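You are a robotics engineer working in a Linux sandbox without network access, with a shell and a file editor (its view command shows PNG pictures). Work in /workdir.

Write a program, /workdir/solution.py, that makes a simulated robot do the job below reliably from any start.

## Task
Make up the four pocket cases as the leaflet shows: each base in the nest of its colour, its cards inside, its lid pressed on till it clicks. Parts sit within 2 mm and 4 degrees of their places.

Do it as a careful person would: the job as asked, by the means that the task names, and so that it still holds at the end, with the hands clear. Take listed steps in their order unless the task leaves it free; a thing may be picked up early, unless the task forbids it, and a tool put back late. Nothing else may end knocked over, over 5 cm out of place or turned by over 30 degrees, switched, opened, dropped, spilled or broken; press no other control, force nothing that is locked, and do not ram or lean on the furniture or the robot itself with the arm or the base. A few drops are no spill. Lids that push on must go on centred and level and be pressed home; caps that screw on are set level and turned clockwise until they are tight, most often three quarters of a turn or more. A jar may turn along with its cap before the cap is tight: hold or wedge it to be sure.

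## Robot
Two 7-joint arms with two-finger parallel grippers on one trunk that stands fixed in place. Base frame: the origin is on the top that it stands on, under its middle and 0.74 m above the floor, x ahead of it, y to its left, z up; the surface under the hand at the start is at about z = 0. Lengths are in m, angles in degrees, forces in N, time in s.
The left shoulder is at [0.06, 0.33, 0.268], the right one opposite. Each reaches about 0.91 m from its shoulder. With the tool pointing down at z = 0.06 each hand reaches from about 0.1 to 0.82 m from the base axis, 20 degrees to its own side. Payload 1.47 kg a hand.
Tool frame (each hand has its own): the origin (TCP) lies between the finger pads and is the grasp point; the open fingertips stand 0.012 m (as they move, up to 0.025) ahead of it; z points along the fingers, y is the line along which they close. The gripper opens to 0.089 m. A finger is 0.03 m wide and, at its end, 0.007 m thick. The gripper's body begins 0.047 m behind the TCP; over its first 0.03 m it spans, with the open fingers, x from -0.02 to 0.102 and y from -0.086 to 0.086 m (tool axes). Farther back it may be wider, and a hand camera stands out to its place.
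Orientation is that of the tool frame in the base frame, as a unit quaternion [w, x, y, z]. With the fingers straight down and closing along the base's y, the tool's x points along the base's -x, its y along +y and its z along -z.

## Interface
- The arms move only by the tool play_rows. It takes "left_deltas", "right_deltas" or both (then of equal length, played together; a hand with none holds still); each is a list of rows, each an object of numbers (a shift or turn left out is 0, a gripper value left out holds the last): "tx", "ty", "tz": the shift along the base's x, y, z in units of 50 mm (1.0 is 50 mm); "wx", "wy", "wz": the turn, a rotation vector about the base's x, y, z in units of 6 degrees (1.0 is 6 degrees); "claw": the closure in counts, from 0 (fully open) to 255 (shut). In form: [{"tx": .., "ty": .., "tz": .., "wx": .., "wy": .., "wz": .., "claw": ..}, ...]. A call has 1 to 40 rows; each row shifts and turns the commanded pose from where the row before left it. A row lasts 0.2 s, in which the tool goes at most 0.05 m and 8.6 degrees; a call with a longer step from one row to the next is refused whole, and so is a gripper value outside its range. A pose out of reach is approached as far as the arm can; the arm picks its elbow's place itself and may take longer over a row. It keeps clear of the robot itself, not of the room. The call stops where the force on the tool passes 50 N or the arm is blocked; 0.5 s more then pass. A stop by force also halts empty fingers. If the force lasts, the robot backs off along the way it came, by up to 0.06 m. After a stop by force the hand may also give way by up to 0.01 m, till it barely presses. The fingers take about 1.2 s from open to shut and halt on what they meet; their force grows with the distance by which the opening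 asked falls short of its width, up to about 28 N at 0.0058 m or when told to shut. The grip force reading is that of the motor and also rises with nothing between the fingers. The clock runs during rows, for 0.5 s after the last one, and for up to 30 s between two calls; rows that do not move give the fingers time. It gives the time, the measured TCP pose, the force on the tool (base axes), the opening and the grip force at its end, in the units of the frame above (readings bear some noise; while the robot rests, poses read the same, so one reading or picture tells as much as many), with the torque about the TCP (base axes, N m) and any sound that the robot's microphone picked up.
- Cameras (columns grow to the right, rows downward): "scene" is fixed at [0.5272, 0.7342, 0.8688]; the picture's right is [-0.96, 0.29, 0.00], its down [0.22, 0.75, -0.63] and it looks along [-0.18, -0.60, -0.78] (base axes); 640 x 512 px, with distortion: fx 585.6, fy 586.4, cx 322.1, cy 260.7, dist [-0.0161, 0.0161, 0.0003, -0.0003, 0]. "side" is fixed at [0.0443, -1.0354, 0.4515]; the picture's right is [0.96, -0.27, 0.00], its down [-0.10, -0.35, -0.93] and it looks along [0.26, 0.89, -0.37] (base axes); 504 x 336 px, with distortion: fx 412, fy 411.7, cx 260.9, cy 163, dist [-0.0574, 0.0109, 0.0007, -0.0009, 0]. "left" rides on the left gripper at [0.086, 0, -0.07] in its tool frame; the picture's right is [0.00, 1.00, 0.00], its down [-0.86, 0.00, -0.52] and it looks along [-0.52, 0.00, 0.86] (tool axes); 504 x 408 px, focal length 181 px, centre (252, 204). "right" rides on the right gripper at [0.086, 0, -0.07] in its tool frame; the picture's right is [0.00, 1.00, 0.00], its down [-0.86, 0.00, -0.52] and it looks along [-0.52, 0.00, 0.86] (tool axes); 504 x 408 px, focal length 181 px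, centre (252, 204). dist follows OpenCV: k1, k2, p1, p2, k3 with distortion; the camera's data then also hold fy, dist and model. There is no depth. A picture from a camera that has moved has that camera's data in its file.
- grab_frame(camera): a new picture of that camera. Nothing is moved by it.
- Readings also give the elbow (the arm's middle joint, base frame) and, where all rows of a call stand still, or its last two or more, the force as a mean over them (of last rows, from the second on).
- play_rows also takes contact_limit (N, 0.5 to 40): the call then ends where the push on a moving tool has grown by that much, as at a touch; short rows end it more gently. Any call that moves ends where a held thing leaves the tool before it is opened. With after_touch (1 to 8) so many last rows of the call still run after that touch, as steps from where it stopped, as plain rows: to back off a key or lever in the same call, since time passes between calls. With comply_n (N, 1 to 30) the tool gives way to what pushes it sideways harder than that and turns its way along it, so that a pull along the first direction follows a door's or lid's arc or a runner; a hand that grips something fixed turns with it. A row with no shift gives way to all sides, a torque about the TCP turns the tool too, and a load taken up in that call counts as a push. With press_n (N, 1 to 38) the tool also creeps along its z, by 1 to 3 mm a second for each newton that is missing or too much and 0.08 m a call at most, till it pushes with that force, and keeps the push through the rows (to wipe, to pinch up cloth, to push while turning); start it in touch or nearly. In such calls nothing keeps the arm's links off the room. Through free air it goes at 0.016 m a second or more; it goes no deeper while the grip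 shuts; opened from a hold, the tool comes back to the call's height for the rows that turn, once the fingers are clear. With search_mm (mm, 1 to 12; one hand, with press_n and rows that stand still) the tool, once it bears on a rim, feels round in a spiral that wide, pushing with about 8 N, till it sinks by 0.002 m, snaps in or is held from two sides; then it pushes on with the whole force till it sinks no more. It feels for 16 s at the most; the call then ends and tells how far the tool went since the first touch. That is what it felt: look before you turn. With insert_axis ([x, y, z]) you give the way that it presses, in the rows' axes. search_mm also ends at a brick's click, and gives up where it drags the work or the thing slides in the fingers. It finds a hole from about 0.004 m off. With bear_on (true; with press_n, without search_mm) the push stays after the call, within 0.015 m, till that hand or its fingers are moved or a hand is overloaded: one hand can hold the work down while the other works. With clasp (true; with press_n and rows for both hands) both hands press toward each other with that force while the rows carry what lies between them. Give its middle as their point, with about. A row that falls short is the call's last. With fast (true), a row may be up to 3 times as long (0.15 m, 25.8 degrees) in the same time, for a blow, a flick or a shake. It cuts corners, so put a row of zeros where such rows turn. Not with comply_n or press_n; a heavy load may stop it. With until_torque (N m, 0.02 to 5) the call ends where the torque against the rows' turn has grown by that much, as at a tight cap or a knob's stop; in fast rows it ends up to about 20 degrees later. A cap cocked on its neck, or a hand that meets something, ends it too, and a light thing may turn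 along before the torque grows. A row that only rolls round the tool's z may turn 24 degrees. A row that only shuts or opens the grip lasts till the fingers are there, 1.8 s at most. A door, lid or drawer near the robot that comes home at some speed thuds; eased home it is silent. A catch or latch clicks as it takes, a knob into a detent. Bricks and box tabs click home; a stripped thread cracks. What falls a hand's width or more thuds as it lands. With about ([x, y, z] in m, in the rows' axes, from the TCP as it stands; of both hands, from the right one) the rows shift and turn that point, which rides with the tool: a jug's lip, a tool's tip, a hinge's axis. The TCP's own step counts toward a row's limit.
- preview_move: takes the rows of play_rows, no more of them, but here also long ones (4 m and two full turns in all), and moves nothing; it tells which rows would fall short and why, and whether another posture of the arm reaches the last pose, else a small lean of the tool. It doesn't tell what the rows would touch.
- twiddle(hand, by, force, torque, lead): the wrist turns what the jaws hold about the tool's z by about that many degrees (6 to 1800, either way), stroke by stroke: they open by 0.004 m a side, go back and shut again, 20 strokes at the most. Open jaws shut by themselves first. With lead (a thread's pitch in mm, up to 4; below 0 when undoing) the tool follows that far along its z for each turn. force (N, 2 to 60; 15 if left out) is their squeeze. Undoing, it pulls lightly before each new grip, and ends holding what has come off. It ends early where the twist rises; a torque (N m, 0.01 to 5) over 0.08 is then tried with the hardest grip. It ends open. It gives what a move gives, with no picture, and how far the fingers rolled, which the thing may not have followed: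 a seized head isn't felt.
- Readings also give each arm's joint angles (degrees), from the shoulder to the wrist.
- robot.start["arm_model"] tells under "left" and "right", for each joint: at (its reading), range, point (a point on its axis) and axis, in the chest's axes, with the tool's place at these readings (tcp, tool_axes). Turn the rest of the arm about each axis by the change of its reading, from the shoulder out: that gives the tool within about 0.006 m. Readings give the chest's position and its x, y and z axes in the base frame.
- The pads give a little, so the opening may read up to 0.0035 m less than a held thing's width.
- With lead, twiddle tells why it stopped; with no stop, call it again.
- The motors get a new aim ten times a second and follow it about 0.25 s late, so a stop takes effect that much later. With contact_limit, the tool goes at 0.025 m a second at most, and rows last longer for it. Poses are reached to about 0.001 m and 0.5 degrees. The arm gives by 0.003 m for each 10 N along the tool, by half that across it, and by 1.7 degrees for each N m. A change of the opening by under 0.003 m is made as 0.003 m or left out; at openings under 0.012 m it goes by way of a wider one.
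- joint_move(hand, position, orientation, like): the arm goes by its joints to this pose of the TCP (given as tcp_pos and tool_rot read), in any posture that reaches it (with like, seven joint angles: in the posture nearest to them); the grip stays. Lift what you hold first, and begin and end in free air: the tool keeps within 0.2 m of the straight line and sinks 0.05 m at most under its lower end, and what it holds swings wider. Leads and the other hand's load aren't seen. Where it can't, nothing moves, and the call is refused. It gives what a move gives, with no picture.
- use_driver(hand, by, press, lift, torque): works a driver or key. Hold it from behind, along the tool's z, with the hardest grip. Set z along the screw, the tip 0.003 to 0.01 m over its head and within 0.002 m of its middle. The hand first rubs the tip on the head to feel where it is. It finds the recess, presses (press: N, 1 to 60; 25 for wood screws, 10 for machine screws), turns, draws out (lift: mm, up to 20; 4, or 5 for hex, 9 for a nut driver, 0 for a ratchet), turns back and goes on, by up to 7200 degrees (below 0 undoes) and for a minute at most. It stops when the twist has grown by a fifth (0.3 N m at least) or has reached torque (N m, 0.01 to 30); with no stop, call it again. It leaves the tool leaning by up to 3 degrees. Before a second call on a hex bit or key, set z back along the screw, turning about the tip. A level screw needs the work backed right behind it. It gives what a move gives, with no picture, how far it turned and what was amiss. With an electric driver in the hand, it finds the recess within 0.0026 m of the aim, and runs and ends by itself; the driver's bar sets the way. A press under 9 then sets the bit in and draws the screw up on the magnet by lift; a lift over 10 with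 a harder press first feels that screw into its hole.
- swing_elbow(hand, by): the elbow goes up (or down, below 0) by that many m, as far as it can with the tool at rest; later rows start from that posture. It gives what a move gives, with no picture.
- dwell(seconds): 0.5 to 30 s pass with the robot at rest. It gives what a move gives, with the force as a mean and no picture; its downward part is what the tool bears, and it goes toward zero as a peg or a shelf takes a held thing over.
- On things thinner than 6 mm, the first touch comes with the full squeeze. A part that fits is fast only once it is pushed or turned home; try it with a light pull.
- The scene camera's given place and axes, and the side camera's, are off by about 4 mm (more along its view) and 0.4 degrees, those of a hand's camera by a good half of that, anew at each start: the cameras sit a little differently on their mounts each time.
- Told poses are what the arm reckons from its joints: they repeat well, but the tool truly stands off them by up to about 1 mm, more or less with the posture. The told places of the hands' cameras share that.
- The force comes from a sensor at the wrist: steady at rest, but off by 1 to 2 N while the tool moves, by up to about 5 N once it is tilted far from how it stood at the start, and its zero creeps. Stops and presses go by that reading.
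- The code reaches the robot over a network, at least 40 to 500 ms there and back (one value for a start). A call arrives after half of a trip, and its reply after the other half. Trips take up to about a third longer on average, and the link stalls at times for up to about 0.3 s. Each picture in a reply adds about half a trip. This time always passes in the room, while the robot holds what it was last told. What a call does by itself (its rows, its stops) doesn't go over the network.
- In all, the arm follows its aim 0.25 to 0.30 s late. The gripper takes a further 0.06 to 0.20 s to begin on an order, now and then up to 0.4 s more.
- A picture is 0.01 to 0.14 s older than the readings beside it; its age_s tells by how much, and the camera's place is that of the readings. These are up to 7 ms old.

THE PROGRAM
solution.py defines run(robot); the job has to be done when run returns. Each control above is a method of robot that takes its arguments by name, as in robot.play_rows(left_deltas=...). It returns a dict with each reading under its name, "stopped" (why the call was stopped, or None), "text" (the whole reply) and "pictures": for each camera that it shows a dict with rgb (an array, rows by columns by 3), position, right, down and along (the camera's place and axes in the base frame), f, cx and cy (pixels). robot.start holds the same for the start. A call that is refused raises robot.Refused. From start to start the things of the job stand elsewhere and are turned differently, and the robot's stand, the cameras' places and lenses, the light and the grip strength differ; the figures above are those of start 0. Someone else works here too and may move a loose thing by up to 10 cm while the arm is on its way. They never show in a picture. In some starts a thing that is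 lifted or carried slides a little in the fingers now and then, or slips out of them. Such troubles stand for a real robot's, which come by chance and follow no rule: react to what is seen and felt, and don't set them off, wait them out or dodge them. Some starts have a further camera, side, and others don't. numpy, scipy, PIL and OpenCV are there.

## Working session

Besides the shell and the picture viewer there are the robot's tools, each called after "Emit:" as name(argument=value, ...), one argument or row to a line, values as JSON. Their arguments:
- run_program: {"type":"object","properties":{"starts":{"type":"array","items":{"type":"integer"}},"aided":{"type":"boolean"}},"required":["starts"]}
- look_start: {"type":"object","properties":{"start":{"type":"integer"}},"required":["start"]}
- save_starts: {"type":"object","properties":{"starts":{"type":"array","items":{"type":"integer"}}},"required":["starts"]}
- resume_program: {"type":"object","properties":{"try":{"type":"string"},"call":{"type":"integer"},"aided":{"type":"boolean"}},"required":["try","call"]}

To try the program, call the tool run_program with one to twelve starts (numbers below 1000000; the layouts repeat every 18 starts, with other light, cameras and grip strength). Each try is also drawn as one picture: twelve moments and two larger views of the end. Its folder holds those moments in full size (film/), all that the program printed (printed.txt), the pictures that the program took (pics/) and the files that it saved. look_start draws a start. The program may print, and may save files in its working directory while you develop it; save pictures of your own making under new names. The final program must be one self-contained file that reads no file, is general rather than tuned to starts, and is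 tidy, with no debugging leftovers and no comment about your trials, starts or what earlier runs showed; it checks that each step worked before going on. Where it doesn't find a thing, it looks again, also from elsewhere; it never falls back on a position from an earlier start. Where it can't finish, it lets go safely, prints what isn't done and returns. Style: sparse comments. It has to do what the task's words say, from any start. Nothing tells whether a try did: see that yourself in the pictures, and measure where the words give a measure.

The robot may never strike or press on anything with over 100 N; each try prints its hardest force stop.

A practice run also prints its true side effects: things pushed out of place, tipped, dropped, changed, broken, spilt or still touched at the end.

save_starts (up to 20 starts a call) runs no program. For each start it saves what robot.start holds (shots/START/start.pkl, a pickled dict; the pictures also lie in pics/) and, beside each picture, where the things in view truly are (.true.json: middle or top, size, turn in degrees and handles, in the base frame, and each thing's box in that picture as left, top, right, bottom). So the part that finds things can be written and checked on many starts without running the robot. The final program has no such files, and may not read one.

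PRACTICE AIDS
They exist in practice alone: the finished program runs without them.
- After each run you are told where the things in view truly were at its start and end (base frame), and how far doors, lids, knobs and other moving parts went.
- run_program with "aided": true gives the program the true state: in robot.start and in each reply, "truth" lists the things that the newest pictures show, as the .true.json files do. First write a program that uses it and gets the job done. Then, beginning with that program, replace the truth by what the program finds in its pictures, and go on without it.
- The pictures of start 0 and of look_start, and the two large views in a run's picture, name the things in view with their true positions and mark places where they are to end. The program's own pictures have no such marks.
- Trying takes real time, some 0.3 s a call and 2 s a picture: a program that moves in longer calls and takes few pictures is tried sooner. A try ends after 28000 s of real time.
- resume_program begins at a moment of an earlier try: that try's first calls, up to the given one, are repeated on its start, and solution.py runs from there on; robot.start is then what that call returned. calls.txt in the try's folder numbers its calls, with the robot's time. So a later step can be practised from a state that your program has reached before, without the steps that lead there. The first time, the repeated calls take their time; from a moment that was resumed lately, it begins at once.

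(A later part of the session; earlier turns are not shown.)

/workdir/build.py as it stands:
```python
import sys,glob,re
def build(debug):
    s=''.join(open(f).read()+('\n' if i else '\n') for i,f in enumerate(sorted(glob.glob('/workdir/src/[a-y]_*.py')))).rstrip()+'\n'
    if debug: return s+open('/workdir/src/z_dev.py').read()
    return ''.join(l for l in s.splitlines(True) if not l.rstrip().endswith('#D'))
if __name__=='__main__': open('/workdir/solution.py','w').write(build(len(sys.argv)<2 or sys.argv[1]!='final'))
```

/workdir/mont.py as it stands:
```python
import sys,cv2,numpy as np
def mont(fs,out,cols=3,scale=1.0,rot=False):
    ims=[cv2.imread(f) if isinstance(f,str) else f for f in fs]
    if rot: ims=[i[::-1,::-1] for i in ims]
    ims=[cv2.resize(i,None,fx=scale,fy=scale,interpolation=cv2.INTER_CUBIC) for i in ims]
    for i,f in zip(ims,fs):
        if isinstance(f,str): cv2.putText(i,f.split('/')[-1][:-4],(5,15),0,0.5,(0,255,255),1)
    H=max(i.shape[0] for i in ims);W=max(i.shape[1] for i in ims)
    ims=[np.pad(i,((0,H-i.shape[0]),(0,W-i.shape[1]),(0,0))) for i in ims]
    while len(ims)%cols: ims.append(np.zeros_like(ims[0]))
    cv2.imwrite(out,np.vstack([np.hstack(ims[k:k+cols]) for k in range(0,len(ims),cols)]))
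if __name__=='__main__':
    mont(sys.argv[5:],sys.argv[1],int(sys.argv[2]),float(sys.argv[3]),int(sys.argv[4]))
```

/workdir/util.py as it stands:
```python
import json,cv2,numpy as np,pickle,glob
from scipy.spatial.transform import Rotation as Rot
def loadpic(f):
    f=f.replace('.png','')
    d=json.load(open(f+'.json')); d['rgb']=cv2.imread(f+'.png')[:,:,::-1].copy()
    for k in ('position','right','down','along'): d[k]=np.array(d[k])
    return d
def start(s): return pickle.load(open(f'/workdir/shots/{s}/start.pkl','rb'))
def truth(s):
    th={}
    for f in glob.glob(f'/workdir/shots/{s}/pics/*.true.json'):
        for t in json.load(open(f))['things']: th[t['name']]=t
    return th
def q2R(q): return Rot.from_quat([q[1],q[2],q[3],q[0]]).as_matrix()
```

```bash
cd /workdir; cat src/e_job.py | head -330
```

```text
# ---------------------------------------------------------------- the job

Grip = namedtuple("Grip", "cost plain pose held width")
Way = namedtuple("Way", "cost arm grip opening turn", defaults=(None,))


def grips(shape):
    """Ways to take a part: the hand's pose on it, its pose in the shut hand, and the width to straddle."""
    found = []
    for flip, shift, twist, (lean, rise) in itertools.product(
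            (0, 180), (0, -11, 11, -22, 22, -33, 33), (0, -10, 10, -20, 20),
            ((0, 0), (-15, 0), (15, 0), (30, 0), (45, 0), (0, 3.5), (0, 8), (0, 12))):
        lowest = (shape.tip if lean == 0 or shape is BASE else 0.004) + rise * MM
        tip = lowest + 0.015 * abs(np.sin(lean * DEG))
        pose, square = (frame(shift * MM, 0, tip, yaw, lean) @ frame(z=fingertip(shape.grip))
                        for yaw in (flip + twist, flip))
        width = shape.size[1] / np.cos(twist * DEG) + 0.03 * abs(np.tan(twist * DEG))
        cost = (shift / 11) ** 2 + abs(lean) / 5 + abs(twist) / 2 + 30 * rise * MM / shape.size[2] / 4
        if lowest < shape.size[2] - 0.0035:
            found.append(Grip(cost, lean == twist == rise == 0 and abs(shift) < 12, pose, np.linalg.inv(square), width))
    return found


def has_room(hand, opening, boxes, gap):
    points = transform(hand, hand_points(opening))
    tall = [box for box in boxes if box.size[2] > 0.06]
    return clearance(points, boxes) > gap and clearance(points, tall) > gap + 0.004


def colour_of(shape, case):
    return CARDS[case] if shape is PACK else case


ORDER = (BASE, PACK, LID)
GRIPS = {shape: grips(shape) for shape in ORDER}
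PROBES = np.vstack([[(0, 0, 0)], circle(1.2 * MM, 0, 6)[[0, 3, 1, 4, 2, 5]], circle(2.4 * MM, 0, 8)])


class Job:
    def __init__(self, robot):
        self.robot = robot
        self.arms = [Arm(robot, side) for side in SHOULDERS]
        self.bench = None
        self.active = None
        self.shut = set()
        self.doubt = None  # shape, colour and rough place of a part that needs a closer look
        self.places, self.awkward, self.missed, self.caution = {}, [], [], {}

    # ------------------------------------------------------------ getting about

    def park(self, arm):
        """Swings the arm aside, far enough out that its elbow doesn't lean toward the other arm."""
        twist = np.clip(arm.stance(arm.aim)[3], 30, 330)
        rests = arm.poses([(arm.outward * bearing, distance, 0.15, twist, 0, 0)
                           for bearing in (78, 55, 35, 15, -5) for distance in (0.42, 0.35, 0.28)])
        gaps = clearance(transform(rests, arm.points()), self.bench.tall())
        arm.travel(rests[np.argmax(np.minimum(gaps, 0.04))], self.bench.in_the_way())

    def use(self, arm):
        """Gives the arm the bench to itself."""
        if arm is not self.active:
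            self.park(self.other(arm))
            self.active = arm

    def other(self, arm):
        return self.arms[1 - self.arms.index(arm)]

    def go(self, arm, pose, opening=None):
        """Travels there if the arm can, and tells whether it did."""
        self.use(arm)
        path = arm.route(arm.aim, pose, arm.points(), self.bench.in_the_way())
        if path is None or not arm.allows(path):
            return False
        try:
            arm.travel(pose, self.bench.in_the_way(), opening)
        except FellShort:
            return False
        return True

    # ------------------------------------------------------------ looking

    def look(self, arm, view=None):
        view = view or arm.view()
        other = self.other(arm)
        covers = [transform(other.pose, other.points())]
        if arm.load:
            covers.append(transform(view.hand @ arm.load.pose, corners(arm.load.shape.size)))
        self.bench.observe(view, covers)
        return view

    def find_bench(self):
        views = [arm.view(self.robot.start) for arm in self.arms]
        lookouts = [(arm, twist) for twist in (120, 240, 60, 300) for arm in self.arms]
        while True:
            jig = find_jig(views)
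            leaflet = None if jig is None else find_leaflet(views, jig)
            if leaflet is not None:
                break
            if not lookouts:
                raise Trouble("the jig and the leaflet weren't found")
            arm, twist = lookouts.pop(0)
            arm.travel(arm.poses([(-15 * arm.outward, 0.25, 0.36, twist, 0, 0)])[0], ROBOT_BOXES)
            views.append(arm.view())
        self.bench = Bench(jig, leaflet)
        for arm, view in zip(self.arms, views):
            arm.jig = jig
            self.look(arm, view)

    def calibrate(self, arm):
        """Looks at the jig from several sides, to learn how the camera sits on the hand."""
        way = self.bench.jig[:2, 3] - arm.shoulder
        bearing, distance = np.degrees(np.arctan2(way[1], way[0])), min(np.linalg.norm(way), 0.58)
        twists = [65, 180, 295, 240, 120]
        if arm.stance(arm.aim)[3] > 180:
            twists = [360 - twist for twist in twists]
        for twist in twists:
            pose = arm.poses([(bearing, distance, 0.16, twist, 0, 0)])[0] @ frame(-0.015)
            if len(arm.sightings) < 3 and self.go(arm, pose, FULL_OPENING):
                view = arm.view()
                fit = fit_jig(view, arm.jig)
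                if fit.support > 0.5:
                    arm.sightings.append((view.told, relative(view.camera, fit.pose), fit.information))
                    arm.jig, arm.mount = calibrate(arm.sightings, arm.jig, arm.mount)
                    view.camera = view.told @ from_vector(arm.mount)
                say("calib", arm.side, round(fit.support, 2), brief(arm.jig), (arm.mount / slack(1, 1, 1, 1, 1, 1)).round(1))  #D
                self.look(arm, view)
        if len(arm.sightings) < 2:
            raise Trouble(f"the {arm.side} camera couldn't get a view of the jig")

    def trip(self, arm, pose):
        """Roughly how much trouble it is for the arm to get there."""
        return np.abs(arm.stance(pose) - arm.stance(arm.aim)) @ (1 / 150, 2, 0, 1 / 200, 0, 0) + (arm is not self.active)

    def inspect(self, place, count):
        """Close views of a place on the bench, from sides that differ, and the arms that took them."""
        tall, takers, views = self.bench.tall(), [], []
        poses = np.array([frame(*place, z, yaw) @ frame(x, y) for z in (0.12, 0.2) for yaw in range(0, 360, 30)
                          for x, y in ((-0.02, 0.08), (-0.02, -0.08), (-0.03, 0), (0.07, 0))])
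        sights = np.linspace(transform(poses, CAMERA_PLACE[None])[:, 0], (*place, 0.03), 8, axis=1)
        clear = (clearance(transform(poses, hand_points(FULL_OPENING)), tall) > 0.02) & (clearance(sights, tall) > 0)
        lookouts = [(arm, pose, sight[0]) for arm in self.arms for pose, sight in zip(poses[clear], sights[clear])
                    if arm.strain(pose) < np.inf]

        def cost(index):
            arm, pose, eye = lookouts[index]
            sameness = sum(max(0.14 - np.linalg.norm((eye - view.camera[:3, 3])[:2]), 0) for view in views)
            return 2 * self.trip(arm, pose) + arm.strain(pose) / 2 + 20 * pose[2, 3] + 50 * sameness

        for _ in range(count + 8):
            if lookouts and len(views) < count:
                arm, pose, _ = lookouts.pop(min(range(len(lookouts)), key=cost))
                if self.go(arm, pose, FULL_OPENING):
                    views.append(arm.view())
                    takers.append(arm)
        return takers, views

    def track_down(self, shape, colour, place):
        """Looks closely for a part round that place; it may lie askew on the jig or on other parts."""
        bench = self.bench
        takers, views = self.inspect(place, 3)
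        bench.forget(colour, place)
        spots = grid(*(np.arange(-0.14, 0.141, 0.01) + middle for middle in place), [0.025])
        alike = [thing.box for thing in bench.things if thing.colour == colour and thing.weight > 1]
        spots = spots[clearance(spots[:, None] * (1, 1, 0), alike + bench.tall()) > 0.005]
        pose = find_stray(views, spots, shape, colour) if len(views) > 1 else None
        if pose is not None:
            bench.forget(colour, pose[:2, 3])
            foot = transform(pose, part_points(shape)) * (1, 1, 0)
            if clearance(foot, bench.around()) < 0.001 or pose[2, 3] > 0.004 or tilt(pose) > 9:
                bench.note(shape, colour, pose, stray=True)
        for arm, view in zip(takers, views):
            self.look(arm, view)

    def search(self, found, centre):
        """Looks over the table, from the centre outward, until found() or nothing is left to see."""
        bench = self.bench
        stances = [(bearing, distance, 0.24, twist, 0, 0) for bearing in range(-100, 101, 25)
                   for distance in (0.28, 0.42, 0.55) for twist in range(45, 316, 45)]
        lookouts = []
        for arm in self.arms:
            poses = arm.poses(stances)
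            poses = poses[(clearance(transform(poses, arm.points()), bench.tall()) > 0.03)
                          & (poses[:, 1, 3] * arm.outward > -0.1)]
            x, y, _ = np.moveaxis(transform(np.linalg.inv(poses), bench.ground), -1, 0)
            in_view = (x > -0.12) & (x < 0.22) & (np.abs(y) < 0.26 + 0.4 * x) & ((x < 0.07) | (np.abs(y) > 0.2))
            lookouts += zip(itertools.repeat(arm), poses, in_view)
        likely = np.exp(-np.linalg.norm(bench.ground[:, :2] - centre, axis=1) / 0.2)

        def worth(index):
            arm, pose, in_view = lookouts[index]
            return np.sum(likely[in_view & bench.unseen]) / (1.5 + self.trip(arm, pose))

        for _ in range(24):
            if found() or not lookouts:
                break
            best = max(range(len(lookouts)), key=worth)
            if worth(best) == 0:
                break
            arm, pose, in_view = lookouts.pop(best)
            if self.go(arm, pose):
                self.look(arm)
                likely[in_view] *= 0.3
                say("lookout", arm.side, arm.stance(pose)[:4].round(2), len(bench.things))  #D

    def locate(self, shape, colour):
        bench = self.bench
        last = self.places.get((shape, colour), bench.jig[:2, 3])
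        for afresh in (False, True):
            if bench.find(shape, colour) is None:
                bench.unseen |= afresh
                self.search(lambda: bench.find(shape, colour), last)
            for place in last + circle(0.13, 0, 5)[:, :2] if afresh else (last, bench.jig[:2, 3]):
                if bench.find(shape, colour) is None:
                    self.track_down(shape, colour, place)
        thing = bench.find(shape, colour)
        if thing is None:
            raise NotFound("it wasn't found")
        self.places[shape, colour] = thing.pose[:2, 3]
        return thing

    # ------------------------------------------------------------ planning

    def seat(self, arm, shape, case, turn):
        return arm.jig @ frame(*NESTS[case], shape.seat, turn)

    def hover(self, shape, seated):
        """The hand's pose over its seated one, from which the part clears what is in the nest."""
        below = PACK.seat + PACK.size[2] if shape is LID else shape.entry
        return raised(seated, below + 0.012 - shape.seat)

    def takes(self, pose, grips, boxes):
        """The ways in which a part at this pose can be taken."""
        near = [box for box in boxes if clearance(pose[None, :3, 3] * (1, 1, 0), [box]) < 0.3] + [Box(frame(), (4, 4, 0))]
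        for grip in grips:
            hand = pose @ grip.pose
            strains = {arm: arm.strain(hand) for arm in self.arms}
            if min(strains.values()) < np.inf and has_room(hand, grip.width, near, 0.001):
                for play in (0.016, 0.01, 0.006):
                    if has_room(hand, grip.width + play, near, 0.0025):
                        yield from (Way(grip.cost + (0.016 - play) * 250 + strain, arm, grip, grip.width + play)
                                    for arm, strain in strains.items() if strain < np.inf)
                        break

    def direct_ways(self, pose, shape, case, boxes):
        """The ways to bring a part from this pose straight to its seat."""
        for way in self.takes(pose, [grip for grip in GRIPS[shape] if grip.plain], boxes):
            arm, hand = way.arm, pose @ way.grip.pose
            for turn in (0,) if shape is PACK else (0, 180):
                seated = self.seat(arm, shape, case, turn) @ way.grip.pose
                if arm.strain(seated) < np.inf and has_room(seated, shape.grip + 0.012, self.bench.tall(), 0.004):
                    swing = abs(arm.stance(seated)[3] - arm.stance(hand)[3])
                    yield way._replace(cost=way.cost + arm.strain(seated) / 2 + swing / 200, turn=turn)

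    def free_spots(self, arm, load, near, boxes, case=None, limit=np.inf):
        """Hand poses, well apart, that set the load down on clear table, from where it can go to its case."""
        shape, shunned = load.shape, list(self.awkward)
        spots = self.bench.ground[clearance(self.bench.ground[:, None] * (1, 1, 0), boxes) > 0.05]
        vectors = grid(range(len(spots)), [0], np.arange(0, 360, 30) * DEG)
        vectors = np.c_[spots[vectors[:, 0].astype(int), :2], np.zeros((len(vectors), 3)), vectors[:, 2]]
        turns = np.abs(wrap(vectors[:, 5] / DEG - heading(near)))
        order = np.argsort(np.linalg.norm(vectors[:, :2] - near[:2, 3], axis=1) + turns / 1500)
        outline, fingers = part_points(shape), hand_points(min(shape.grip + 0.03, FULL_OPENING))
        for pose in from_vector(vectors[order]):
            hand = pose @ np.linalg.inv(load.pose)
            if any(apart(pose, other) < 0.05 for other in shunned) or arm.strain(hand) > min(limit, 3):
                continue
            points = np.vstack([transform(pose, outline), transform(hand, fingers)])
            if (self.bench.on_table(points[:len(outline)]) and clearance(points, boxes) > 0.015
                    and (case is None or any(way.cost < limit for way in self.direct_ways(pose, shape, case, boxes)))):
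                shunned.append(pose)
                yield hand

    def plan(self, thing, shape, case):
        """How to take the part next: for its seat, or to set it down where it can be taken for that."""
        pose, boxes = thing.fits[shape].pose, self.bench.around(thing)

        def cost(way):
            arm, hand = way.arm, pose @ way.grip.pose
            trip = abs(arm.stance(hand)[3] - arm.stance(arm.aim)[3]) / 150
            is_there = arm is self.active and self.is_over(arm, hand)
            misses = sum(np.abs((hand - other) * (0.05, 0.05, 0.05, 1)).max() < 0.006 for other in self.missed)
            return way.cost + 5 * (way.turn is None) + trip + (arm is not self.active) - 2 * is_there + 3 * misses

        caution = dict(self.caution)
        direct = [] if thing.stray else self.direct_ways(pose, shape, case, boxes)
        ways = sorted([*direct, *self.takes(pose, GRIPS[shape], boxes)], key=cost)
        ways = (way for way in ways if way.arm.strain(pose @ way.grip.pose, caution[way.arm]) < np.inf)
        for way in itertools.islice(ways, 24):
            load = Load(shape, thing.colour, way.grip.held)
            if way.turn is None:
                ends = itertools.islice(self.free_spots(way.arm, load, pose, boxes), 2)
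            else:
                ends = [self.seat(way.arm, shape, case, way.turn) @ way.grip.pose]
            if any(self.works(way, load, pose, end) for end in ends):
                return way
            caution[way.arm] += 0.005
        return None

    def works(self, way, load, pose, end):
        """Whether the arm can go and take the load from that pose, and carry it till the hand is at the end pose."""
        arm, hand, boxes = way.arm, pose @ way.grip.pose, self.bench.in_the_way()
        self.use(arm)
        paths = [arm.route(arm.aim, raised(hand, LOOK_HEIGHT), arm.points(way.opening), boxes), hand[None],
                 arm.route(hand, raised(end, 0.03), arm.points(load.shape.grip, load), boxes), end[None]]
        return all(path is not None for path in paths) and arm.allows(*paths)

    @staticmethod
    def is_over(arm, hand):
        offset = to_vector(relative(raised(hand, LOOK_HEIGHT), arm.aim))
        return np.linalg.norm(offset[:3]) < 0.02 and np.linalg.norm(offset[3:]) < 12 * DEG

    # ------------------------------------------------------------ handling

    def approach(self, shape, colour, case):
        """Brings a hand over the part, until a look from there agrees with the plan."""
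        way = view = None
        for looks in range(6):
            thing = self.locate(shape, colour)
            pose = thing.fits[shape].pose
            self.doubt = shape, colour, pose[:2, 3]
            if way and (thing.stray or thing.seen_in is view and (way.turn is not None or looks > 1)):
                hand = pose @ way.grip.pose
                if (self.is_over(way.arm, hand) and has_room(hand, way.opening, self.bench.around(thing), 0.0012)
                        and (way.arm.strain(hand) < 1 or way.arm.allows(hand[None]))):
                    return thing, way, hand
            way = self.plan(thing, shape, case)
            if way is None:
                if thing.weight > 2:
                    self.drag(thing, shape)
```

```bash
cd /workdir; cat src/e_job.py | tail -n +331; cat src/z_dev.py
```

```text
                raise Trouble("neither hand can take it as it lies")
            say("plan", way.arm.side, brief(pose), "grip", brief(way.grip.pose, 1000), round(way.opening, 3), "turn", way.turn, "ev %.1f w %.1f" % (thing.lid_evidence, thing.weight), way.arm.stance(pose @ way.grip.pose)[[0, 1, 3]].round(2))  #D
            way.arm.travel(raised(pose @ way.grip.pose, LOOK_HEIGHT), self.bench.in_the_way(), way.opening)
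            view = self.look(way.arm)
        raise Trouble("it couldn't be approached")

    def drag(self, thing, shape):
        """Slides a part that is hemmed in to where it can be taken, with the shut fingers pressed on it."""
        pose, boxes = thing.fits[shape].pose, self.bench.around(thing)
        outline = transform(pose, part_points(shape))
        least = min(clearance(outline, boxes), 0.003) - 0.003
        plain = [grip for grip in GRIPS[shape] if grip.plain]
        height = 0.0045 if shape is BASE else shape.size[2]
        options = []
        for shift in np.vstack([circle(length, 0, 16) for length in (0.025, 0.05, 0.08, 0.12)]):
            swept = outline + np.linspace(0, shift, 9)[:, None]
            gaps = clearance(swept, boxes)
            if gaps.min() > least and self.bench.on_table(swept[-1]):
                ease = min((way.cost for way in self.takes(frame(*shift) @ pose, plain, boxes)), default=30)
                options.append((ease + 30 * np.linalg.norm(shift) - 200 * min(gaps[-1], 0.03), shift))
        hands = [frame(*transform(pose, np.array([(along, 0, height)]))[0], heading(pose) + yaw, lean)
                 @ frame(z=fingertip(0) + 0.015 * np.tan(lean * DEG))
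                 for lean in (0, 25) for along in (0, -0.022, 0.022) for yaw in (0, 180, 90, 270)]
        tries = ((arm, hand, frame(*shift) @ hand) for _, shift in sorted(options, key=lambda option: option[0])[:4]
                 for hand in hands for arm in self.arms)
        tries = ((arm, *ends) for arm, *ends in tries
                 if all(arm.strain(end) < 6 and has_room(end, 0, boxes, 0.002) for end in ends))
        for arm, start, end in itertools.islice(tries, 8):
            if self.go(arm, raised(start, LOOK_HEIGHT), 0) and arm.allows(np.array([start, end])):
                arm.set_opening(0)
                arm.move(raised(start, 0.01))
                arm.lower(start[2, 3] - 0.01, 3, 0.003)
                arm.play(arm.rows_along([end @ relative(start, arm.aim)], 0.008) + [{}], press_n=6)
                arm.aim = arm.pose
                say("  dragged", brief(start), brief(end), brief(arm.pose))  #D
                self.bench.things.remove(thing)
                self.doubt = shape, thing.colour, (end @ relative(start, pose))[:2, 3]
                arm.move(raised(arm.aim, LOOK_HEIGHT))
                return

    def grasp(self, arm, hand, opening, top):
        """Goes down round a part whose top is at that height, and shuts the fingers."""
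        arm.move(raised(hand, top + 0.004 - transform(hand, hand_points(opening))[:, 2].min()), opening)
        if abs(arm.opening - opening) > 0.003:
            arm.set_opening(opening)
        if arm.lower(hand[2, 3], 4, 0.004):
            raise Trouble("the fingers met something")
        if arm.pose[2, 3] > hand[2, 3] + 0.002:
            arm.aim = arm.pose
            raise FellShort("the arm didn't get down to it")
        arm.set_opening(0)
        if arm.opening < 0.045:
            raise Trouble("the fingers didn't shut on it")

    def take(self, shape, colour, case):
        """Takes the part up, and tells the turn with which it goes to its seat: None if it has to be taken anew."""
        thing, (_, arm, grip, opening, turn), hand = self.approach(shape, colour, case)
        try:
            self.grasp(arm, hand, opening, box_corners(thing.box)[:, 2].max())
            if turn is not None and shape is BASE and abs(arm.opening - LID.grip) < 0.0015:
                thing.lid_evidence, self.doubt = max(thing.lid_evidence, 0) + 30, None
                raise Trouble("it is as wide as a lid")
        except Trouble:
            self.missed.append(hand)
            self.release(arm, 0.012 if arm.opening > 0.045 else opening)
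            raise
        arm.load = Load(shape, colour, grip.held, arm.opening, hand)
        self.bench.things.remove(thing)
        self.doubt = None
        if turn is None or abs(arm.opening - shape.grip) > 0.002:
            self.awkward.append(thing.pose)
            return None
        view = arm.view()
        expected = view.hand @ grip.held
        expected = frame(*expected[:2, 3], 0, heading(expected))
        fit = fit_part([view], expected, shape, colour, slack(1.5, 0.5, 0.3, 0.1, 0.1, 0.5))
        arm.load = arm.load._replace(pose=relative(view.hand, fit.pose), support=fit.support)
        say("  in hand %.4f" % arm.opening, brief(relative(grip.held, arm.load.pose), 1000), "sup %.2f sc %.2f" % (fit.support, fit.score))  #D
        return turn

    def release(self, arm, widen=0.012):
        """Opens the fingers a little and draws the hand straight up."""
        arm.load = None
        arm.set_opening(min(arm.opening + widen, FULL_OPENING))
        arm.move(raised(arm.aim, LOOK_HEIGHT))
        arm.straighten()

    def set_down(self, arm, case):
        """Puts the load on clear table, or else back where it was taken."""
        load = arm.load
        spots = (itertools.islice(self.free_spots(arm, load, arm.pose @ load.pose, self.bench.around(), *aim), 4)
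                 for aim in ((case, 1.5), (case, 3), (case, 6), ()))
        for spot in itertools.chain(itertools.chain.from_iterable(spots), [load.origin]):
            if not self.go(arm, raised(spot, LOOK_HEIGHT)):
                continue
            self.look(arm)
            points = transform(spot, arm.points(load.shape.grip + 0.012))
            if spot is not load.origin and clearance(points, self.bench.around()) < 0.004:
                continue
            arm.lower(spot[2, 3] - 0.008, 3, 0.003)
            say("  set down", brief(arm.pose @ load.pose))  #D
            if arm.pose[2, 3] < spot[2, 3] + 0.015:
                self.bench.note(load.shape, load.colour, spot @ load.pose, tilt(spot @ load.pose) > 1)
                self.release(arm)
                self.look(arm)
                return
            arm.move(raised(spot, LOOK_HEIGHT))
        raise Trouble("there is no clear place to put it down")

    def line_up(self, arm, case, turn):
        """The hand's pose that seats the load, from one picture of both the load and the jig."""
        load, view = arm.load, arm.view()
        fit = fit_part([view], view.hand @ load.pose, load.shape, load.colour, slack(0.3, 0.2, 0.3, 0.1, 0.2, 0.2), 40)
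        covers = [transform(fit.pose, corners(load.shape.size)), *map(box_corners, self.bench.case_boxes())]
        jig = fit_edges([view], arm.jig, jig_edges, slack(1.5, 1.5, 0.7, 0.15, 0.15, 0.3), (3, 2, 1.5), covers)
        say("  hover jig", brief(relative(arm.jig, jig.pose), 1000), "sup %.2f part sup %.2f" % (jig.support, fit.support))  #D
        if fit.support < min(0.6 * load.support, 0.42):
            raise Trouble("it has shifted in the fingers")
        seat = frame(*jig.pose[:2, 3], 0, heading(jig.pose)) @ relative(arm.jig, self.seat(arm, load.shape, case, turn))
        return seat @ np.linalg.inv(load.pose)

    def put_in(self, arm, case, turn):
        shape, held = arm.load.shape, arm.load.pose
        arm.travel(self.hover(shape, self.seat(arm, shape, case, turn) @ np.linalg.inv(held)), self.bench.in_the_way())
        seated = self.line_up(arm, case, turn)
        if JITTER: seated = frame(*np.random.default_rng(len(LOG)).normal(size=2) * JITTER) @ seated  #D
        hover = self.hover(shape, seated)
        arm.move(hover)
        lift = []
        for offset in PROBES:
            above = [raised(seated @ frame(*offset), pose[2, 3] - seated[2, 3]) for pose in lift]
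            arm.lower(seated[2, 3] - 0.003, 3.5, 0.002, lift + above)
            say("  down", (offset * 1000).round(1)[:2], brief(relative(seated, arm.pose), 1000))  #D
            if arm.pose[2, 3] < seated[2, 3] + shape.proud:
                break
            lift = [raised(arm.aim, max(hover[2, 3] - 0.01 - arm.aim[2, 3], 0.002))]
        else:
            arm.move(raised(lift[0], 0.01))
            raise Jammed("it didn't go in")
        placed, arm.clicks = arm.pose @ held, 0
        self.bench.cases[case].append(shape)
        self.bench.lids[case] = relative(arm.jig, placed)
        self.release(arm)
        self.look(arm)

    def press(self, arm, case):
        """Presses on the lid's top with the shut fingers till it clicks."""
        lid = arm.jig @ self.bench.lids[case]
        yaw = heading(lid) + 180 * (abs(wrap(heading(lid) - heading(arm.aim))) > 90)
        for along, force in ((0, 32), (0, 38), (0.022, 32), (-0.022, 32)):
            if arm.clicks:
                break
            top = frame(*lid[:2, 3], LID.seat + LID.size[2] + fingertip(0), yaw) @ frame(along)
            if arm.opening > 0.005:
                arm.set_opening(0)
            arm.move(raised(top, 0.008))
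            arm.lower(top[2, 3] - 0.02, force, 0.002)
            say("  pressed", brief(relative(top, arm.pose), 1000), arm.clicks)  #D
            arm.move(raised(top, 0.025))
        if arm.clicks:
            self.shut.add(case)
        return case in self.shut

    def recover(self, case=None):
        """Empties the hand, and takes a closer look at a part that has given trouble."""
        arm, load = self.active, self.active.load
        if arm.holds():
            self.set_down(arm, case)
        elif load:
            way_back = (load.origin - arm.pose)[:2, 3]
            place = (arm.pose @ load.pose)[:2, 3] + way_back * 0.05 / max(np.linalg.norm(way_back), 0.1)
            self.doubt, self.places[load.shape, load.colour] = (load.shape, load.colour, place), place
            self.release(arm)
        if self.doubt:
            self.track_down(*self.doubt)
            self.doubt = None

    def add(self, case):
        """Puts the case's next part in, and tells whether that worked. Where a part keeps jamming, the one
        under it is put in anew."""
        parts, jams = self.bench.cases[case], 0
        wanted = min(len(parts) + 1, len(ORDER))
        self.caution, self.missed = dict.fromkeys(self.arms, 0), []
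        for _ in range(12):
            shape = ORDER[min(len(parts), wanted - 1)]
            say("==", shape.name, COLOUR_NAMES[case])  #D
            try:
                self.recover(case)
                if jams == 2 and parts:
                    jams, shape = 0, parts.pop()
                    self.doubt = shape, colour_of(shape, case), self.seat(self.active, shape, case, 0)[:2, 3]
                elif len(parts) < wanted:
                    turn = self.take(shape, colour_of(shape, case), case)
                    if turn is not None:
                        self.put_in(self.active, case, turn)
                if len(parts) == wanted:
                    return shape is not LID or self.press(self.active, case)
            except Trouble as trouble:
                print(f"{COLOUR_NAMES[colour_of(shape, case)]} {shape.name}: {trouble}")
                jams += isinstance(trouble, Jammed)
                self.caution[self.active] += 0.02 * isinstance(trouble, FellShort)
                if isinstance(trouble, NotFound):
                    break
        self.let_go()
        return False

    def let_go(self):
        """Empties the hand: on clear table if it can, or else on whatever is under it."""
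        for _ in range(2):
            try:
                return self.recover()
            except Trouble as trouble:
                print(f"While letting go: {trouble}")
        if self.active.holds():
            self.active.lower(0.02, 3, 0.003)
            self.release(self.active)

    def perform(self):
        self.find_bench()
        for arm in self.arms:
            arm.straighten()
            self.calibrate(arm)
        self.search(self.bench.all_found, self.bench.jig[:2, 3])
        say("things", [(COLOUR_NAMES[t.colour], t.shape.name[0], round(t.weight, 1)) for t in self.bench.things])  #D
        failures = dict.fromkeys(NESTS, 0)

        def rank(case):
            stage = min(len(self.bench.cases[case]), len(ORDER) - 1)
            thing = self.bench.find(ORDER[stage], colour_of(ORDER[stage], case))
            return failures[case], stage, np.linalg.norm(thing.pose[:2, 3] - self.active.shoulder) if thing else np.inf

        while waiting := [case for case in NESTS if case not in self.shut and failures[case] < 2]:
            case = min(waiting, key=rank)
            failures[case] += not self.add(case)

    def finish(self):
        if self.bench and self.active:
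            self.let_go()
            self.park(self.active)

    def report(self):
        for case in NESTS:
            inside = self.bench.cases[case] if self.bench else []
            missing = [shape.name for shape in ORDER if shape not in inside]
            state = "is made up" if case in self.shut else "has its lid on, but no click was heard"
            print(f"The {COLOUR_NAMES[case]} case {'still lacks its ' + ', '.join(missing) if missing else state}.")


def run(robot):
    robot = Logged(robot)  #D
    job = Job(robot)
    for step in (job.perform, job.finish):
        try:
            step()
        except Trouble as trouble:
            print(f"Stopped: {trouble}")
        except Exception: robot.save(); raise  #D
    robot.save()  #D
    job.report()

import pickle, time, os
np.set_printoptions(suppress=True, legacy="1.25")
LOG = []
JITTER = 0
CLOCK = [0.0, time.time()]
import builtins
SAID = []
def say(*a):
    line = " ".join(map(str, ("[%d %.0f]" % (len(LOG), CLOCK[0]), *a))); SAID.append(line)
    if __name__ == "main": builtins.print(line)
def print(*a):
    SAID.append(" ".join(map(str, a)))
    if "made up" not in SAID[-1] or __name__ == "main": builtins.print(SAID[-1][:150])
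def brief(T, k=1):
    e = Rotation.from_matrix(T[:3, :3]).as_euler("ZYX", degrees=True)
    f = "%.4f %.4f %.4f" if k == 1 else "%.1f %.1f %.1f"
    return "(" + f % tuple(T[:3, 3] * k) + " | %.1f %.1f %.1f)" % tuple(e)
class Logged:
    def __init__(s, r):
        s.r = r; s.start = r.start; s.Refused = r.Refused; LOG.clear(); CLOCK[1] = time.time()
    def __getattr__(s, n):
        def call(**k):
            try: o = getattr(s.r, n)(**k)
            except s.r.Refused as e:
                LOG.append((n, k, str(e))); raise
            LOG.append((n, k, o)); CLOCK[0] = o.get("time_s", CLOCK[0])
            return o
        return call
    def save(s):
        say("real time %.0f cpu %.0f" % (time.time() - CLOCK[1], time.process_time()))
        if type(s.r).__name__ not in ("Mock", "Replay"): pickle.dump((dict(s.start), LOG), open("log.pkl", "wb")); open("say.txt", "w").write("\n".join(SAID) + "\n")
```

```bash
cd /workdir; cat mock.py; cat exp.py; cat show.py; cat ed.py
```

```text
"""A rough offline stand-in for the robot, to shake out logic errors."""
from dev import *
WORLDS=pickle.load(open('/workdir/worlds.pkl','rb'))
RGB={RED:(150,18,18),BLUE:(20,45,140),GREEN:(25,100,45),BLACK:(18,18,18),WHITE:(205,205,200),YELLOW:(205,180,40),PINK:(205,130,160),TEAL:(50,165,160)}
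def quad(x0,x1,y0,y1,z): return np.array([(x0,y0,z),(x1,y0,z),(x1,y1,z),(x0,y1,z)],float)
def boxfaces(l,w,z0,z1,col,l1=None,w1=None):
    a=quad(-l/2,l/2,-w/2,w/2,z0); b=quad(-(l1 or l)/2,(l1 or l)/2,-(w1 or w)/2,(w1 or w)/2,z1)
    return [(np.array([a[i],a[(i+1)%4],b[(i+1)%4],b[i]]),np.array(col)*(.62+.08*(i%2))) for i in range(4)]+[(b,np.array(col))]
def faces(shape,c):
    col=np.array(RGB[c],float); l,w,h=shape.size
    if shape is PACK: return boxfaces(l,w,0,h,col)+[(quad(*BAND_X,-w/2,w/2,h),(170,125,60))]
    if shape is LID: return boxfaces(l,w,0,.023,col)[:4]+boxfaces(l,w,.023,h,col*1.3,l-.006,w-.006)[:4]+[(quad(-l/2+.003,l/2-.003,-w/2+.003,w/2-.003,h),col)]
    inner=[(f[::-1],k*.8) for f,k in boxfaces(l-.0074,w-.0074,.0045,h,col)[:4]]
    rim=boxfaces(l-.0042,w-.0042,h,h,col*1.2,l-.0074,w-.0074)[:4]
    return [(quad(-l/2+.002,l/2-.002,-w/2+.002,w/2-.002,.0045),col*.9)]+inner+boxfaces(l,w,0,.005,col)[:4]+boxfaces(l,w,.005,h,col,l-.0042,w-.0042)[:4]+rim
class Refused(Exception): pass
class Mock:
    Refused=Refused; offline=True
    def __init__(s,n,seed=0):
        w=WORLDS[n%36]; s.w=w; s.rng=np.random.default_rng(seed); s.t=0; s.cost=0; s.hits=0
        s.parts=[dict(name=k,shape=tshape(k),c=CN[k.split()[0]],T=tpose(t),hand=None) for k,t in w['th'].items() if k!='leaflet']
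        s.T={h:T.copy() for h,T in w['hands'].items()}; s.op={h:.0888 for h in s.T}; s.mount={h:s.rng.normal(size=6)*slack(2,2,2,.25,.25,.25) for h in s.T}
        s.tw={h:180+(1 if h=='left' else -1)*w['joints'][h][6] for h in s.T}; s.tw={h:s.twist(h,s.T[h],s.tw[h]) for h in s.T}
        s.bench=Bench(w['jig'],w['leaf']); s.hook=None
        s.start=s.reply(); s.start['pictures']={h:s.render(h) for h in s.T}
    def twist(s,h,T,was):
        wr=T[:2,3]+WRIST*T[:2,2]-SHOULDERS[h]; t=heading(T)-np.degrees(np.arctan2(wr[1],wr[0])); return was+wrap(t-was)
    def ok(s,h,T,tw,was):
        wr=T[:3,3]+WRIST*T[:3,2]-np.r_[SHOULDERS[h],.268]
        o='left' if h=='right' else 'right'
        return np.linalg.norm(wr)<.705 and np.linalg.norm(wr[:2])>.178 and (abs(tw-180)<168 or abs(tw-180)<=abs(was-180)+1) and clearance(transform(T,hand_points(.07)),ROBOT_BOXES)>.003 and np.linalg.norm(T[:2,3]-s.T[o][:2,3])>.17
    def reply(s,**k):
        d=dict(stopped=None,text='',time_s=s.t,pictures={}); d.update(k)
        for h,T in s.T.items():
            d[h+'_tcp_pos']=(T[:3,3]).round(4).tolist(); d[h+'_tool_rot']=np.roll(Rotation.from_matrix((T@HAND_TO_TOOL)[:3,:3]).as_quat(),1).round(3).tolist()
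            d[h+'_opening']=s.op[h]; d[h+'_joint angles']=[0,0,0,0,0,0,round((s.tw[h]-180)*(1 if h=='left' else -1),1)]; d[h+'_ft_force']=[0,0,0]
        return d
    def step(s,T,r):
        T=T.copy(); T[:3,3]+=np.array([r.get(k,0) for k in('tx','ty','tz')])*.05
        T[:3,:3]=Rotation.from_rotvec(np.array([r.get(k,0) for k in('wx','wy','wz')])*6,degrees=True).as_matrix()@T[:3,:3]; return T
    def preview_move(s,left_deltas=None,right_deltas=None):
        h='left' if left_deltas else 'right'; rows=left_deltas or right_deltas; T=s.T[h]; tw=s.tw[h]; s.cost+=.7
        assert len(rows)<=40
        for i,r in enumerate(rows):
            T=s.step(T,r); was=tw; tw=s.twist(h,T,tw)
            if not s.ok(h,T,tw,was): return dict(text=f'would fall short row {i}/{len(rows)}')
        return dict(text='every row is in reach')
    def rest(s,p):
        J=s.w['jig']; R=relative(J,p['T']); z=0
        if clearance(transform(p['T'],part_points(p['shape']))*(1,1,0),[Box(J,JIG_SIZE)])<0:
            z=.014
            for x,y in NESTS.values():
                if abs(R[0,3]-x)<.0012 and abs(R[1,3]-y)<.0012 and abs(wrap(heading(R),180))<1.5: z=.01
        for q in s.parts:
            if q is not p and not q['hand'] and clearance(transform(p['T'],part_points(p['shape']))*(1,1,0),[Box(q['T'],q['shape'].size)])<0.0 or (q is not p and apart(q['T'],p['T'])<.01):
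                top=q['T'][2,3]+q['shape'].size[2]
                if apart(q['T'],p['T'])<(.001 if p['shape'] is PACK else .0022) and p['shape'] is not BASE: top=.0145 if p['shape'] is PACK else .016
                z=max(z,top)
        return z
    def play_rows(s,left_deltas=None,right_deltas=None,contact_limit=None,**kw):
        if 'search_mm' in kw:
            h='left' if left_deltas else 'right'; p=next(p for p in s.parts if p['hand']==h); T0=s.T[h]
            for d in sorted(grid(np.arange(-4,4.1,.5),np.arange(-4,4.1,.5),[0])*MM,key=np.linalg.norm):
                T=frame(*d)@T0; p['T']=T@p['rel']; z=s.rest(p)
                if z<p['T'][2,3]-.002: s.T[h]=raised(T,z-p['T'][2,3]); break
            p['T']=s.T[h]@p['rel']; return s.reply()
        h='left' if left_deltas else 'right'; rows=left_deltas or right_deltas; s.cost+=1.2+.05*len(rows); s.t+=.5
        assert 1<=len(rows)<=40
        for r in rows:
            assert np.linalg.norm([r.get(k,0) for k in('tx','ty','tz')])<=1 and np.linalg.norm([r.get(k,0) for k in('wx','wy','wz')])*6<=8.6,r
        for r in rows:
            s.t+=.2
            held=next((p for p in s.parts if p['hand']==h),None)
            if 'claw' in r:
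                want=.0888*(1-r['claw']/255)
                if held and want>s.op[h]:
                    z=s.rest(held); 
                    if held['T'][2,3]-z>.003: print('MOCK drop',held['name'])
                    held['hand']=None; held['T']=frame(*held['T'][:2,3],z,heading(held['T'])); held=None
                elif want<s.op[h] and not held:
                    for p in s.parts:
                        R=relative(s.T[h],p['T'])
                        if abs(R[1,3])<.02 and apart(s.T[h],p['T'])<.065 and s.T[h][2,3]-.025<p['T'][2,3]+p['shape'].size[2] and want<p['shape'].grip<s.op[h] and abs(wrap(heading(s.T[h])-heading(p['T']),180))<25:
                            p['T']=frame(*(p['T'][:3,3]-R[1,3]*s.T[h][:3,1]),heading(p['T'])+wrap(heading(s.T[h])-heading(p['T']),180)); p['hand']=h; p['rel']=relative(s.T[h],p['T']); held=p
                s.op[h]=held['shape'].grip if held else want
            T=s.step(s.T[h],r); tw=s.twist(h,T,s.tw[h])
            if not s.ok(h,T,tw,s.tw[h]): print('MOCK fell short',h,brief(T)); return s.reply(stopped='short')
            s.T[h]=T; s.tw[h]=tw
            if s.hook: 
                o=s.hook(s,h,held)
                if o: return s.reply(stopped=o)
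            pts=transform(T,hand_points(s.op[h]))
            boxes=[Box(p['T'],p['shape'].size) for p in s.parts if p is not held]+s.bench.leaflet+[s.bench.wall,Box(s.w['jig'],JIG_SIZE),Box(frame(),(4,4,0))]
            if clearance(pts,boxes)<-.0005:
                if contact_limit and not held:
                    while clearance(transform(s.T[h],hand_points(s.op[h])),boxes)<0: s.T[h]=raised(s.T[h],.0005)
                    lid=next((p for p in s.parts if p['shape'] is LID and apart(p['T'],T)<.03 and abs(p['T'][2,3]-.016)<.001 and not p.get('snap')),None)
                    if lid and contact_limit>20: lid['snap']=True; return s.reply(stopped='force changed',heard='snap')
                    return s.reply(stopped='force changed')
                s.hits+=1; print('MOCK hand hits',h,brief(T),[i for i,b in enumerate(boxes) if clearance(pts,[b])<0])
            if held:
                held['T']=T@held['rel']; sink=s.rest(held)-held['T'][2,3]
                if sink>.0004:
                    if not contact_limit: s.hits+=1; print('MOCK load hits',held['name'],brief(held['T'])); continue
                    s.T[h]=raised(T,sink); held['T']=s.T[h]@held['rel']
                    snap=contact_limit>10 and held['shape'] is LID and abs(held['T'][2,3]-.016)<.001
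                    held['snap']=held.get('snap') or snap
                    return s.reply(stopped='force changed',**({'heard':'snap'} if snap else {}))
        return s.reply()
    def swing_elbow(s,hand,by): return s.reply()
    def grab_frame(s,camera): s.cost+=2; return dict(pictures={camera:s.render(camera)})
    def render(s,h):
        told=s.T[h]@frame(*CAMERA_PLACE,pitch=-CAMERA_TILT)@frame(yaw=90,roll=180); C=told@from_vector(s.mount[h]); Ci=np.linalg.inv(C); K=3
        im=np.full((408*K,504*K,3),(110,105,85),np.uint8)
        def draw(P,col,cull=True):
            Q=transform(Ci,P)
            if cull and np.cross(Q[1]-Q[0],Q[2]-Q[1])@Q[0]>0: return
            out=[]
            for a,b in zip(Q,np.roll(Q,-1,0)):
                if a[2]>.01: out.append(a)
                if (a[2]>.01)!=(b[2]>.01): out.append(a+(b-a)*(.01-a[2])/(b[2]-a[2]))
            if len(out)<3: return
            Q=np.array(out); u=(Q[:,:2]/Q[:,2:]*181+(252,204))*K-.5
            cv2.fillConvexPoly(im,np.round(u*16).astype(np.int32),tuple(float(min(v,255)) for v in col),cv2.LINE_8,4)
        J=s.w['jig']
        draw(transform(J,quad(-.75,.405,-1.,1.,0)),(100,75,57))
        for f,c in boxfaces(.248,.216,0,.014,(170,160,125)): draw(transform(J,f),c)
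        a=np.linspace(0,6.283,40)[:-1]
        for c,(x,y) in NESTS.items():
            draw(transform(J,quad(x-.0503,x+.0503,y-.0303,y+.0303,.014)),(150,141,110))
            draw(transform(J,np.c_[x+DOT_RADIUS*np.cos(a),y+DOT_RADIUS*np.sin(a),0*a+.01]),RGB[c]); y=np.sign(y)*STRIPE_Y
            draw(transform(J,quad(x-.04,x+.04,y-.006,y+.006,.014)),RGB[c])
        objs=[(s.w['leaf']@frame(pitch=30),[(np.array([(0,.21,0),(0,-.21,0),(0,-.21,.306),(0,.21,.306)]),(200,200,195))],0)]
        objs+=[(frame(*p),boxfaces(.075,.075,0,.3,(230,230,225)),0) for p in SHOULDERS.values()]+[(frame(),boxfaces(.08,.08,0,.11,(30,30,32)),0)]
        objs+=[(p['T'],faces(p['shape'],p['c']),(1 if p['T'][2,3]>.012 else 0)+(p['shape'] is LID and p['T'][2,3]>.012)+3*bool(p['hand'])) for p in s.parts]
        for T,F,_ in sorted(objs,key=lambda o:(o[2],-np.linalg.norm(o[0][:3,3]-C[:3,3]))):
            for f,c in F: draw(transform(T,f),c)
        for sd in(-1,1):
            for f,c in boxfaces(.03,.007,0,.05,(15,15,15)): draw(transform(s.T[h]@frame(0,sd*(s.op[h]/2+.0035),-fingertip(s.op[h])),f),c)
        im=cv2.GaussianBlur(cv2.resize(im,(504,408),interpolation=cv2.INTER_AREA).astype('f4'),(0,0),.6)
        im=np.clip(im+s.rng.normal(size=im.shape)*1.5,0,255).astype('u1')
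        return dict(rgb=im,position=told[:3,3],right=told[:3,0],down=told[:3,1],along=told[:3,2],f=181.,cx=252.,cy=204.)
    def verdict(s):
        bad=[]
        for p in s.parts:
            case=p['c'] if p['c'] in NESTS else next(k for k,v in CARDS.items() if v==p['c'])
            R=relative(s.w['jig']@frame(*NESTS[case],p['shape'].seat),p['T'])
            if np.linalg.norm(R[:3,3])>.002 or abs(wrap(heading(R),360 if p['shape'] is PACK else 180))>4 or (p['shape'] is LID and not p.get('snap')): bad.append(p['name'])
        return bad
if __name__=='__main__':
    import io,contextlib,traceback
    quiet=len(sys.argv)>2
    for n in map(int,sys.argv[1:]):
        m=Mock(n); t=time.time(); buf=io.StringIO()
        with contextlib.redirect_stdout(buf if quiet else sys.stdout):
            try: run(m)
            except Exception: traceback.print_exc(file=sys.stdout)
        if quiet:
            open(f'/tmp/mock{n}.txt','w').write(buf.getvalue())
            for l in [l for l in buf.getvalue().splitlines() if not l.startswith('[') and 'made up' not in l][:8]: print('   ',l[:170])
        print('layout',n,'bad',m.verdict(),'hits',m.hits,'calls',len(LOG),'est %.0fs'%m.cost,'robot %.0fs'%m.t,'cpu %.0fs'%(time.time()-t),'looks',buf.getvalue().count('lookout'),'relocs',buf.getvalue().count('==')-12,flush=True)
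import sys
from build import build
open('/workdir/solution.py','w').write(build(True)+'\n'+open(sys.argv[1]).read())
import sys,re,glob
f=glob.glob(f'/workdir/runs/{int(sys.argv[1]):03d}_start{sys.argv[2]}/say.txt')[0] if len(sys.argv[1])<4 else sys.argv[1]
lo,hi=(int(sys.argv[3]),int(sys.argv[4])) if len(sys.argv)>4 else (0,1e9)
skip=sys.argv[5] if len(sys.argv)>5 else 'above|calib|things'
n=0;prev=[]
def flush():
    global prev
    if prev:
        import collections
        print('      previews:',dict(collections.Counter(prev))); prev=[]
for l in open(f):
    if re.match('left|right|chest|the (left|right) tool|stopped',l): continue
    m=re.match(r'\[(\d+) \d+\]',l)
    if m: n=int(m.group(1))
    if not lo<=n<=hi: continue
    if 'preview:' in l:
        m=re.search(r'(left|right).*\(row (\d+): ([^;]*)',l)
        prev.append(m.group(1)[0]+m.group(2)+' '+m.group(3).replace('the arm would meet the ','').replace(' at its end (1 is at the shoulder)','')[:18] if m else l[-30:]); continue
    if re.search(skip,l) or re.search(r'hand\) F None',l): continue
    flush()
    l=re.sub(r'-?0\.0 -?0\.0\)',')',l); l=l.replace('0.0000','0'); l=re.sub(r'^\[(\d+) \d+\]',r'\1',l)
    print(l.rstrip()[:175])
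flush()
def sub(f,*pairs):
    p='/workdir/'+f; s=open(p).read()
    for a,b in zip(pairs[::2],pairs[1::2]):
        assert s.count(a)==1,(s.count(a),a)
        s=s.replace(a,b)
    open(p,'w').write(s)
```

```bash
cd /workdir; cat dev.py | head -30; python3 build.py; (OMP_NUM_THREADS=1 timeout 560 python3 mock.py 0 2 4 6 8 10 12 14 16 > /tmp/ma.txt 2>&1 &  OMP_NUM_THREADS=1 timeout 560 python3 mock.py 1 3 5 7 9 11 13 15 17 > /tmp/mb.txt 2>&1; wait); cat /tmp/ma.txt /tmp/mb.txt
```

```text
import sys,pickle,glob,json,time,types,os
import numpy as np,cv2
from build import build
_s=build(True)
if not os.path.exists('/workdir/main.py') or open('/workdir/main.py').read()!=_s: open('/workdir/main.py','w').write(_s)
import main
from main import *
from builtins import print
from util import start,truth,q2R
from mont import mont
PAL=np.array([(255,0,255),(60,60,60),(60,80,110),(170,200,200),(0,120,220),(0,0,255),(255,0,0),(0,160,0),(0,0,0),(255,255,255),(0,255,255),(200,150,255),(220,220,0)],np.uint8)
def handpose(d,h):
    T=np.eye(4); T[:3,:3]=q2R(d[h+'_tool_rot']); T[:3,3]=d[h+'_tcp_pos']; return T@HAND_TO_TOOL
def mkview(d,h,p,mount=np.zeros(6),table=None): return View(p,handpose(d,h),d[h+'_opening'],mount,table)
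def canvas(v,k=2,gamma=1): return cv2.resize((255*(v.rgb[:,:,::-1]/255)**gamma).astype('u1'),None,fx=k,fy=k,interpolation=cv2.INTER_CUBIC)
def dots(im,v,X,k=2,col=(0,255,255),r=14):
    for u in v.project(X):
        if abs(u).max()<2000: cv2.circle(im,tuple(np.round((u+.5)*k*16-8).astype(int)),r,col,-1,cv2.LINE_AA,4)
    return im
def drawpart(im,v,T,shape,k=2,col=(0,255,255)): return dots(im,v,transform(T,part_edges(shape,relative(T,v.camera)[:3,3])[:,:3]),k,col)
CN={v:k for k,v in COLOUR_NAMES.items()}
def tpose(t): return frame(t['centre'][0],t['centre'][1],t['foot_top_z'][0],t['yaw']+90)
def tshape(n): return BASE if 'base' in n else LID if 'lid' in n else PACK
def calib(L,ks,verbose=True):
    mount=np.zeros(6); S=[]; J=None
    for k in ks:
        v=mkview(*L[k],mount)
        if J is None: J=find_jig([v])
        f=fit_edges([v],J,jig_edges,slack(5,5,5,1,1,1),(4,3,2,1.5))
        S.append((v.told,relative(v.camera,f.pose),f.information)); J,mount=calibrate(S,J,mount)
layout 0 bad [] hits 0 calls 257 est 406s robot 304s cpu 32s looks 4 relocs 2
layout 2 bad [] hits 0 calls 236 est 377s robot 299s cpu 27s looks 2 relocs 1
layout 4 bad [] hits 0 calls 215 est 343s robot 260s cpu 30s looks 0 relocs 0
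layout 6 bad [] hits 0 calls 212 est 338s robot 258s cpu 29s looks 0 relocs 0
    green base: neither hand can take it as it lies
layout 8 bad [] hits 0 calls 264 est 416s robot 316s cpu 33s looks 2 relocs 3
layout 10 bad [] hits 0 calls 214 est 343s robot 264s cpu 23s looks 2 relocs 0
layout 12 bad [] hits 0 calls 220 est 351s robot 269s cpu 34s looks 1 relocs 0
layout 14 bad [] hits 0 calls 265 est 414s robot 302s cpu 38s looks 1 relocs 3
layout 16 bad [] hits 0 calls 215 est 345s robot 273s cpu 27s looks 1 relocs 0
layout 1 bad [] hits 0 calls 248 est 394s robot 299s cpu 36s looks 1 relocs 2
layout 3 bad [] hits 0 calls 254 est 400s robot 300s cpu 36s looks 1 relocs 2
layout 5 bad [] hits 0 calls 227 est 361s robot 271s cpu 33s looks 1 relocs 1
layout 7 bad [] hits 0 calls 251 est 400s robot 314s cpu 38s looks 1 relocs 2
layout 9 bad [] hits 0 calls 214 est 344s robot 271s cpu 31s looks 1 relocs 0
layout 11 bad [] hits 0 calls 281 est 442s robot 335s cpu 43s looks 0 relocs 4
layout 13 bad [] hits 0 calls 240 est 375s robot 270s cpu 34s looks 3 relocs 1
layout 15 bad [] hits 0 calls 256 est 404s robot 308s cpu 35s looks 2 relocs 2
layout 17 bad [] hits 0 calls 269 est 426s robot 334s cpu 32s looks 2 relocs 3
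```

```bash
cd /workdir; python3 build.py; rm -rf /tmp/src_v16; cp -r src /tmp/src_v16; df -h /workdir | tail -1; ls runs | tail -5
```

```text
/dev/vda        252G  7.5G   74G  10% /
015_start12
015_start16
015_start4
015_start6
015_start9
```

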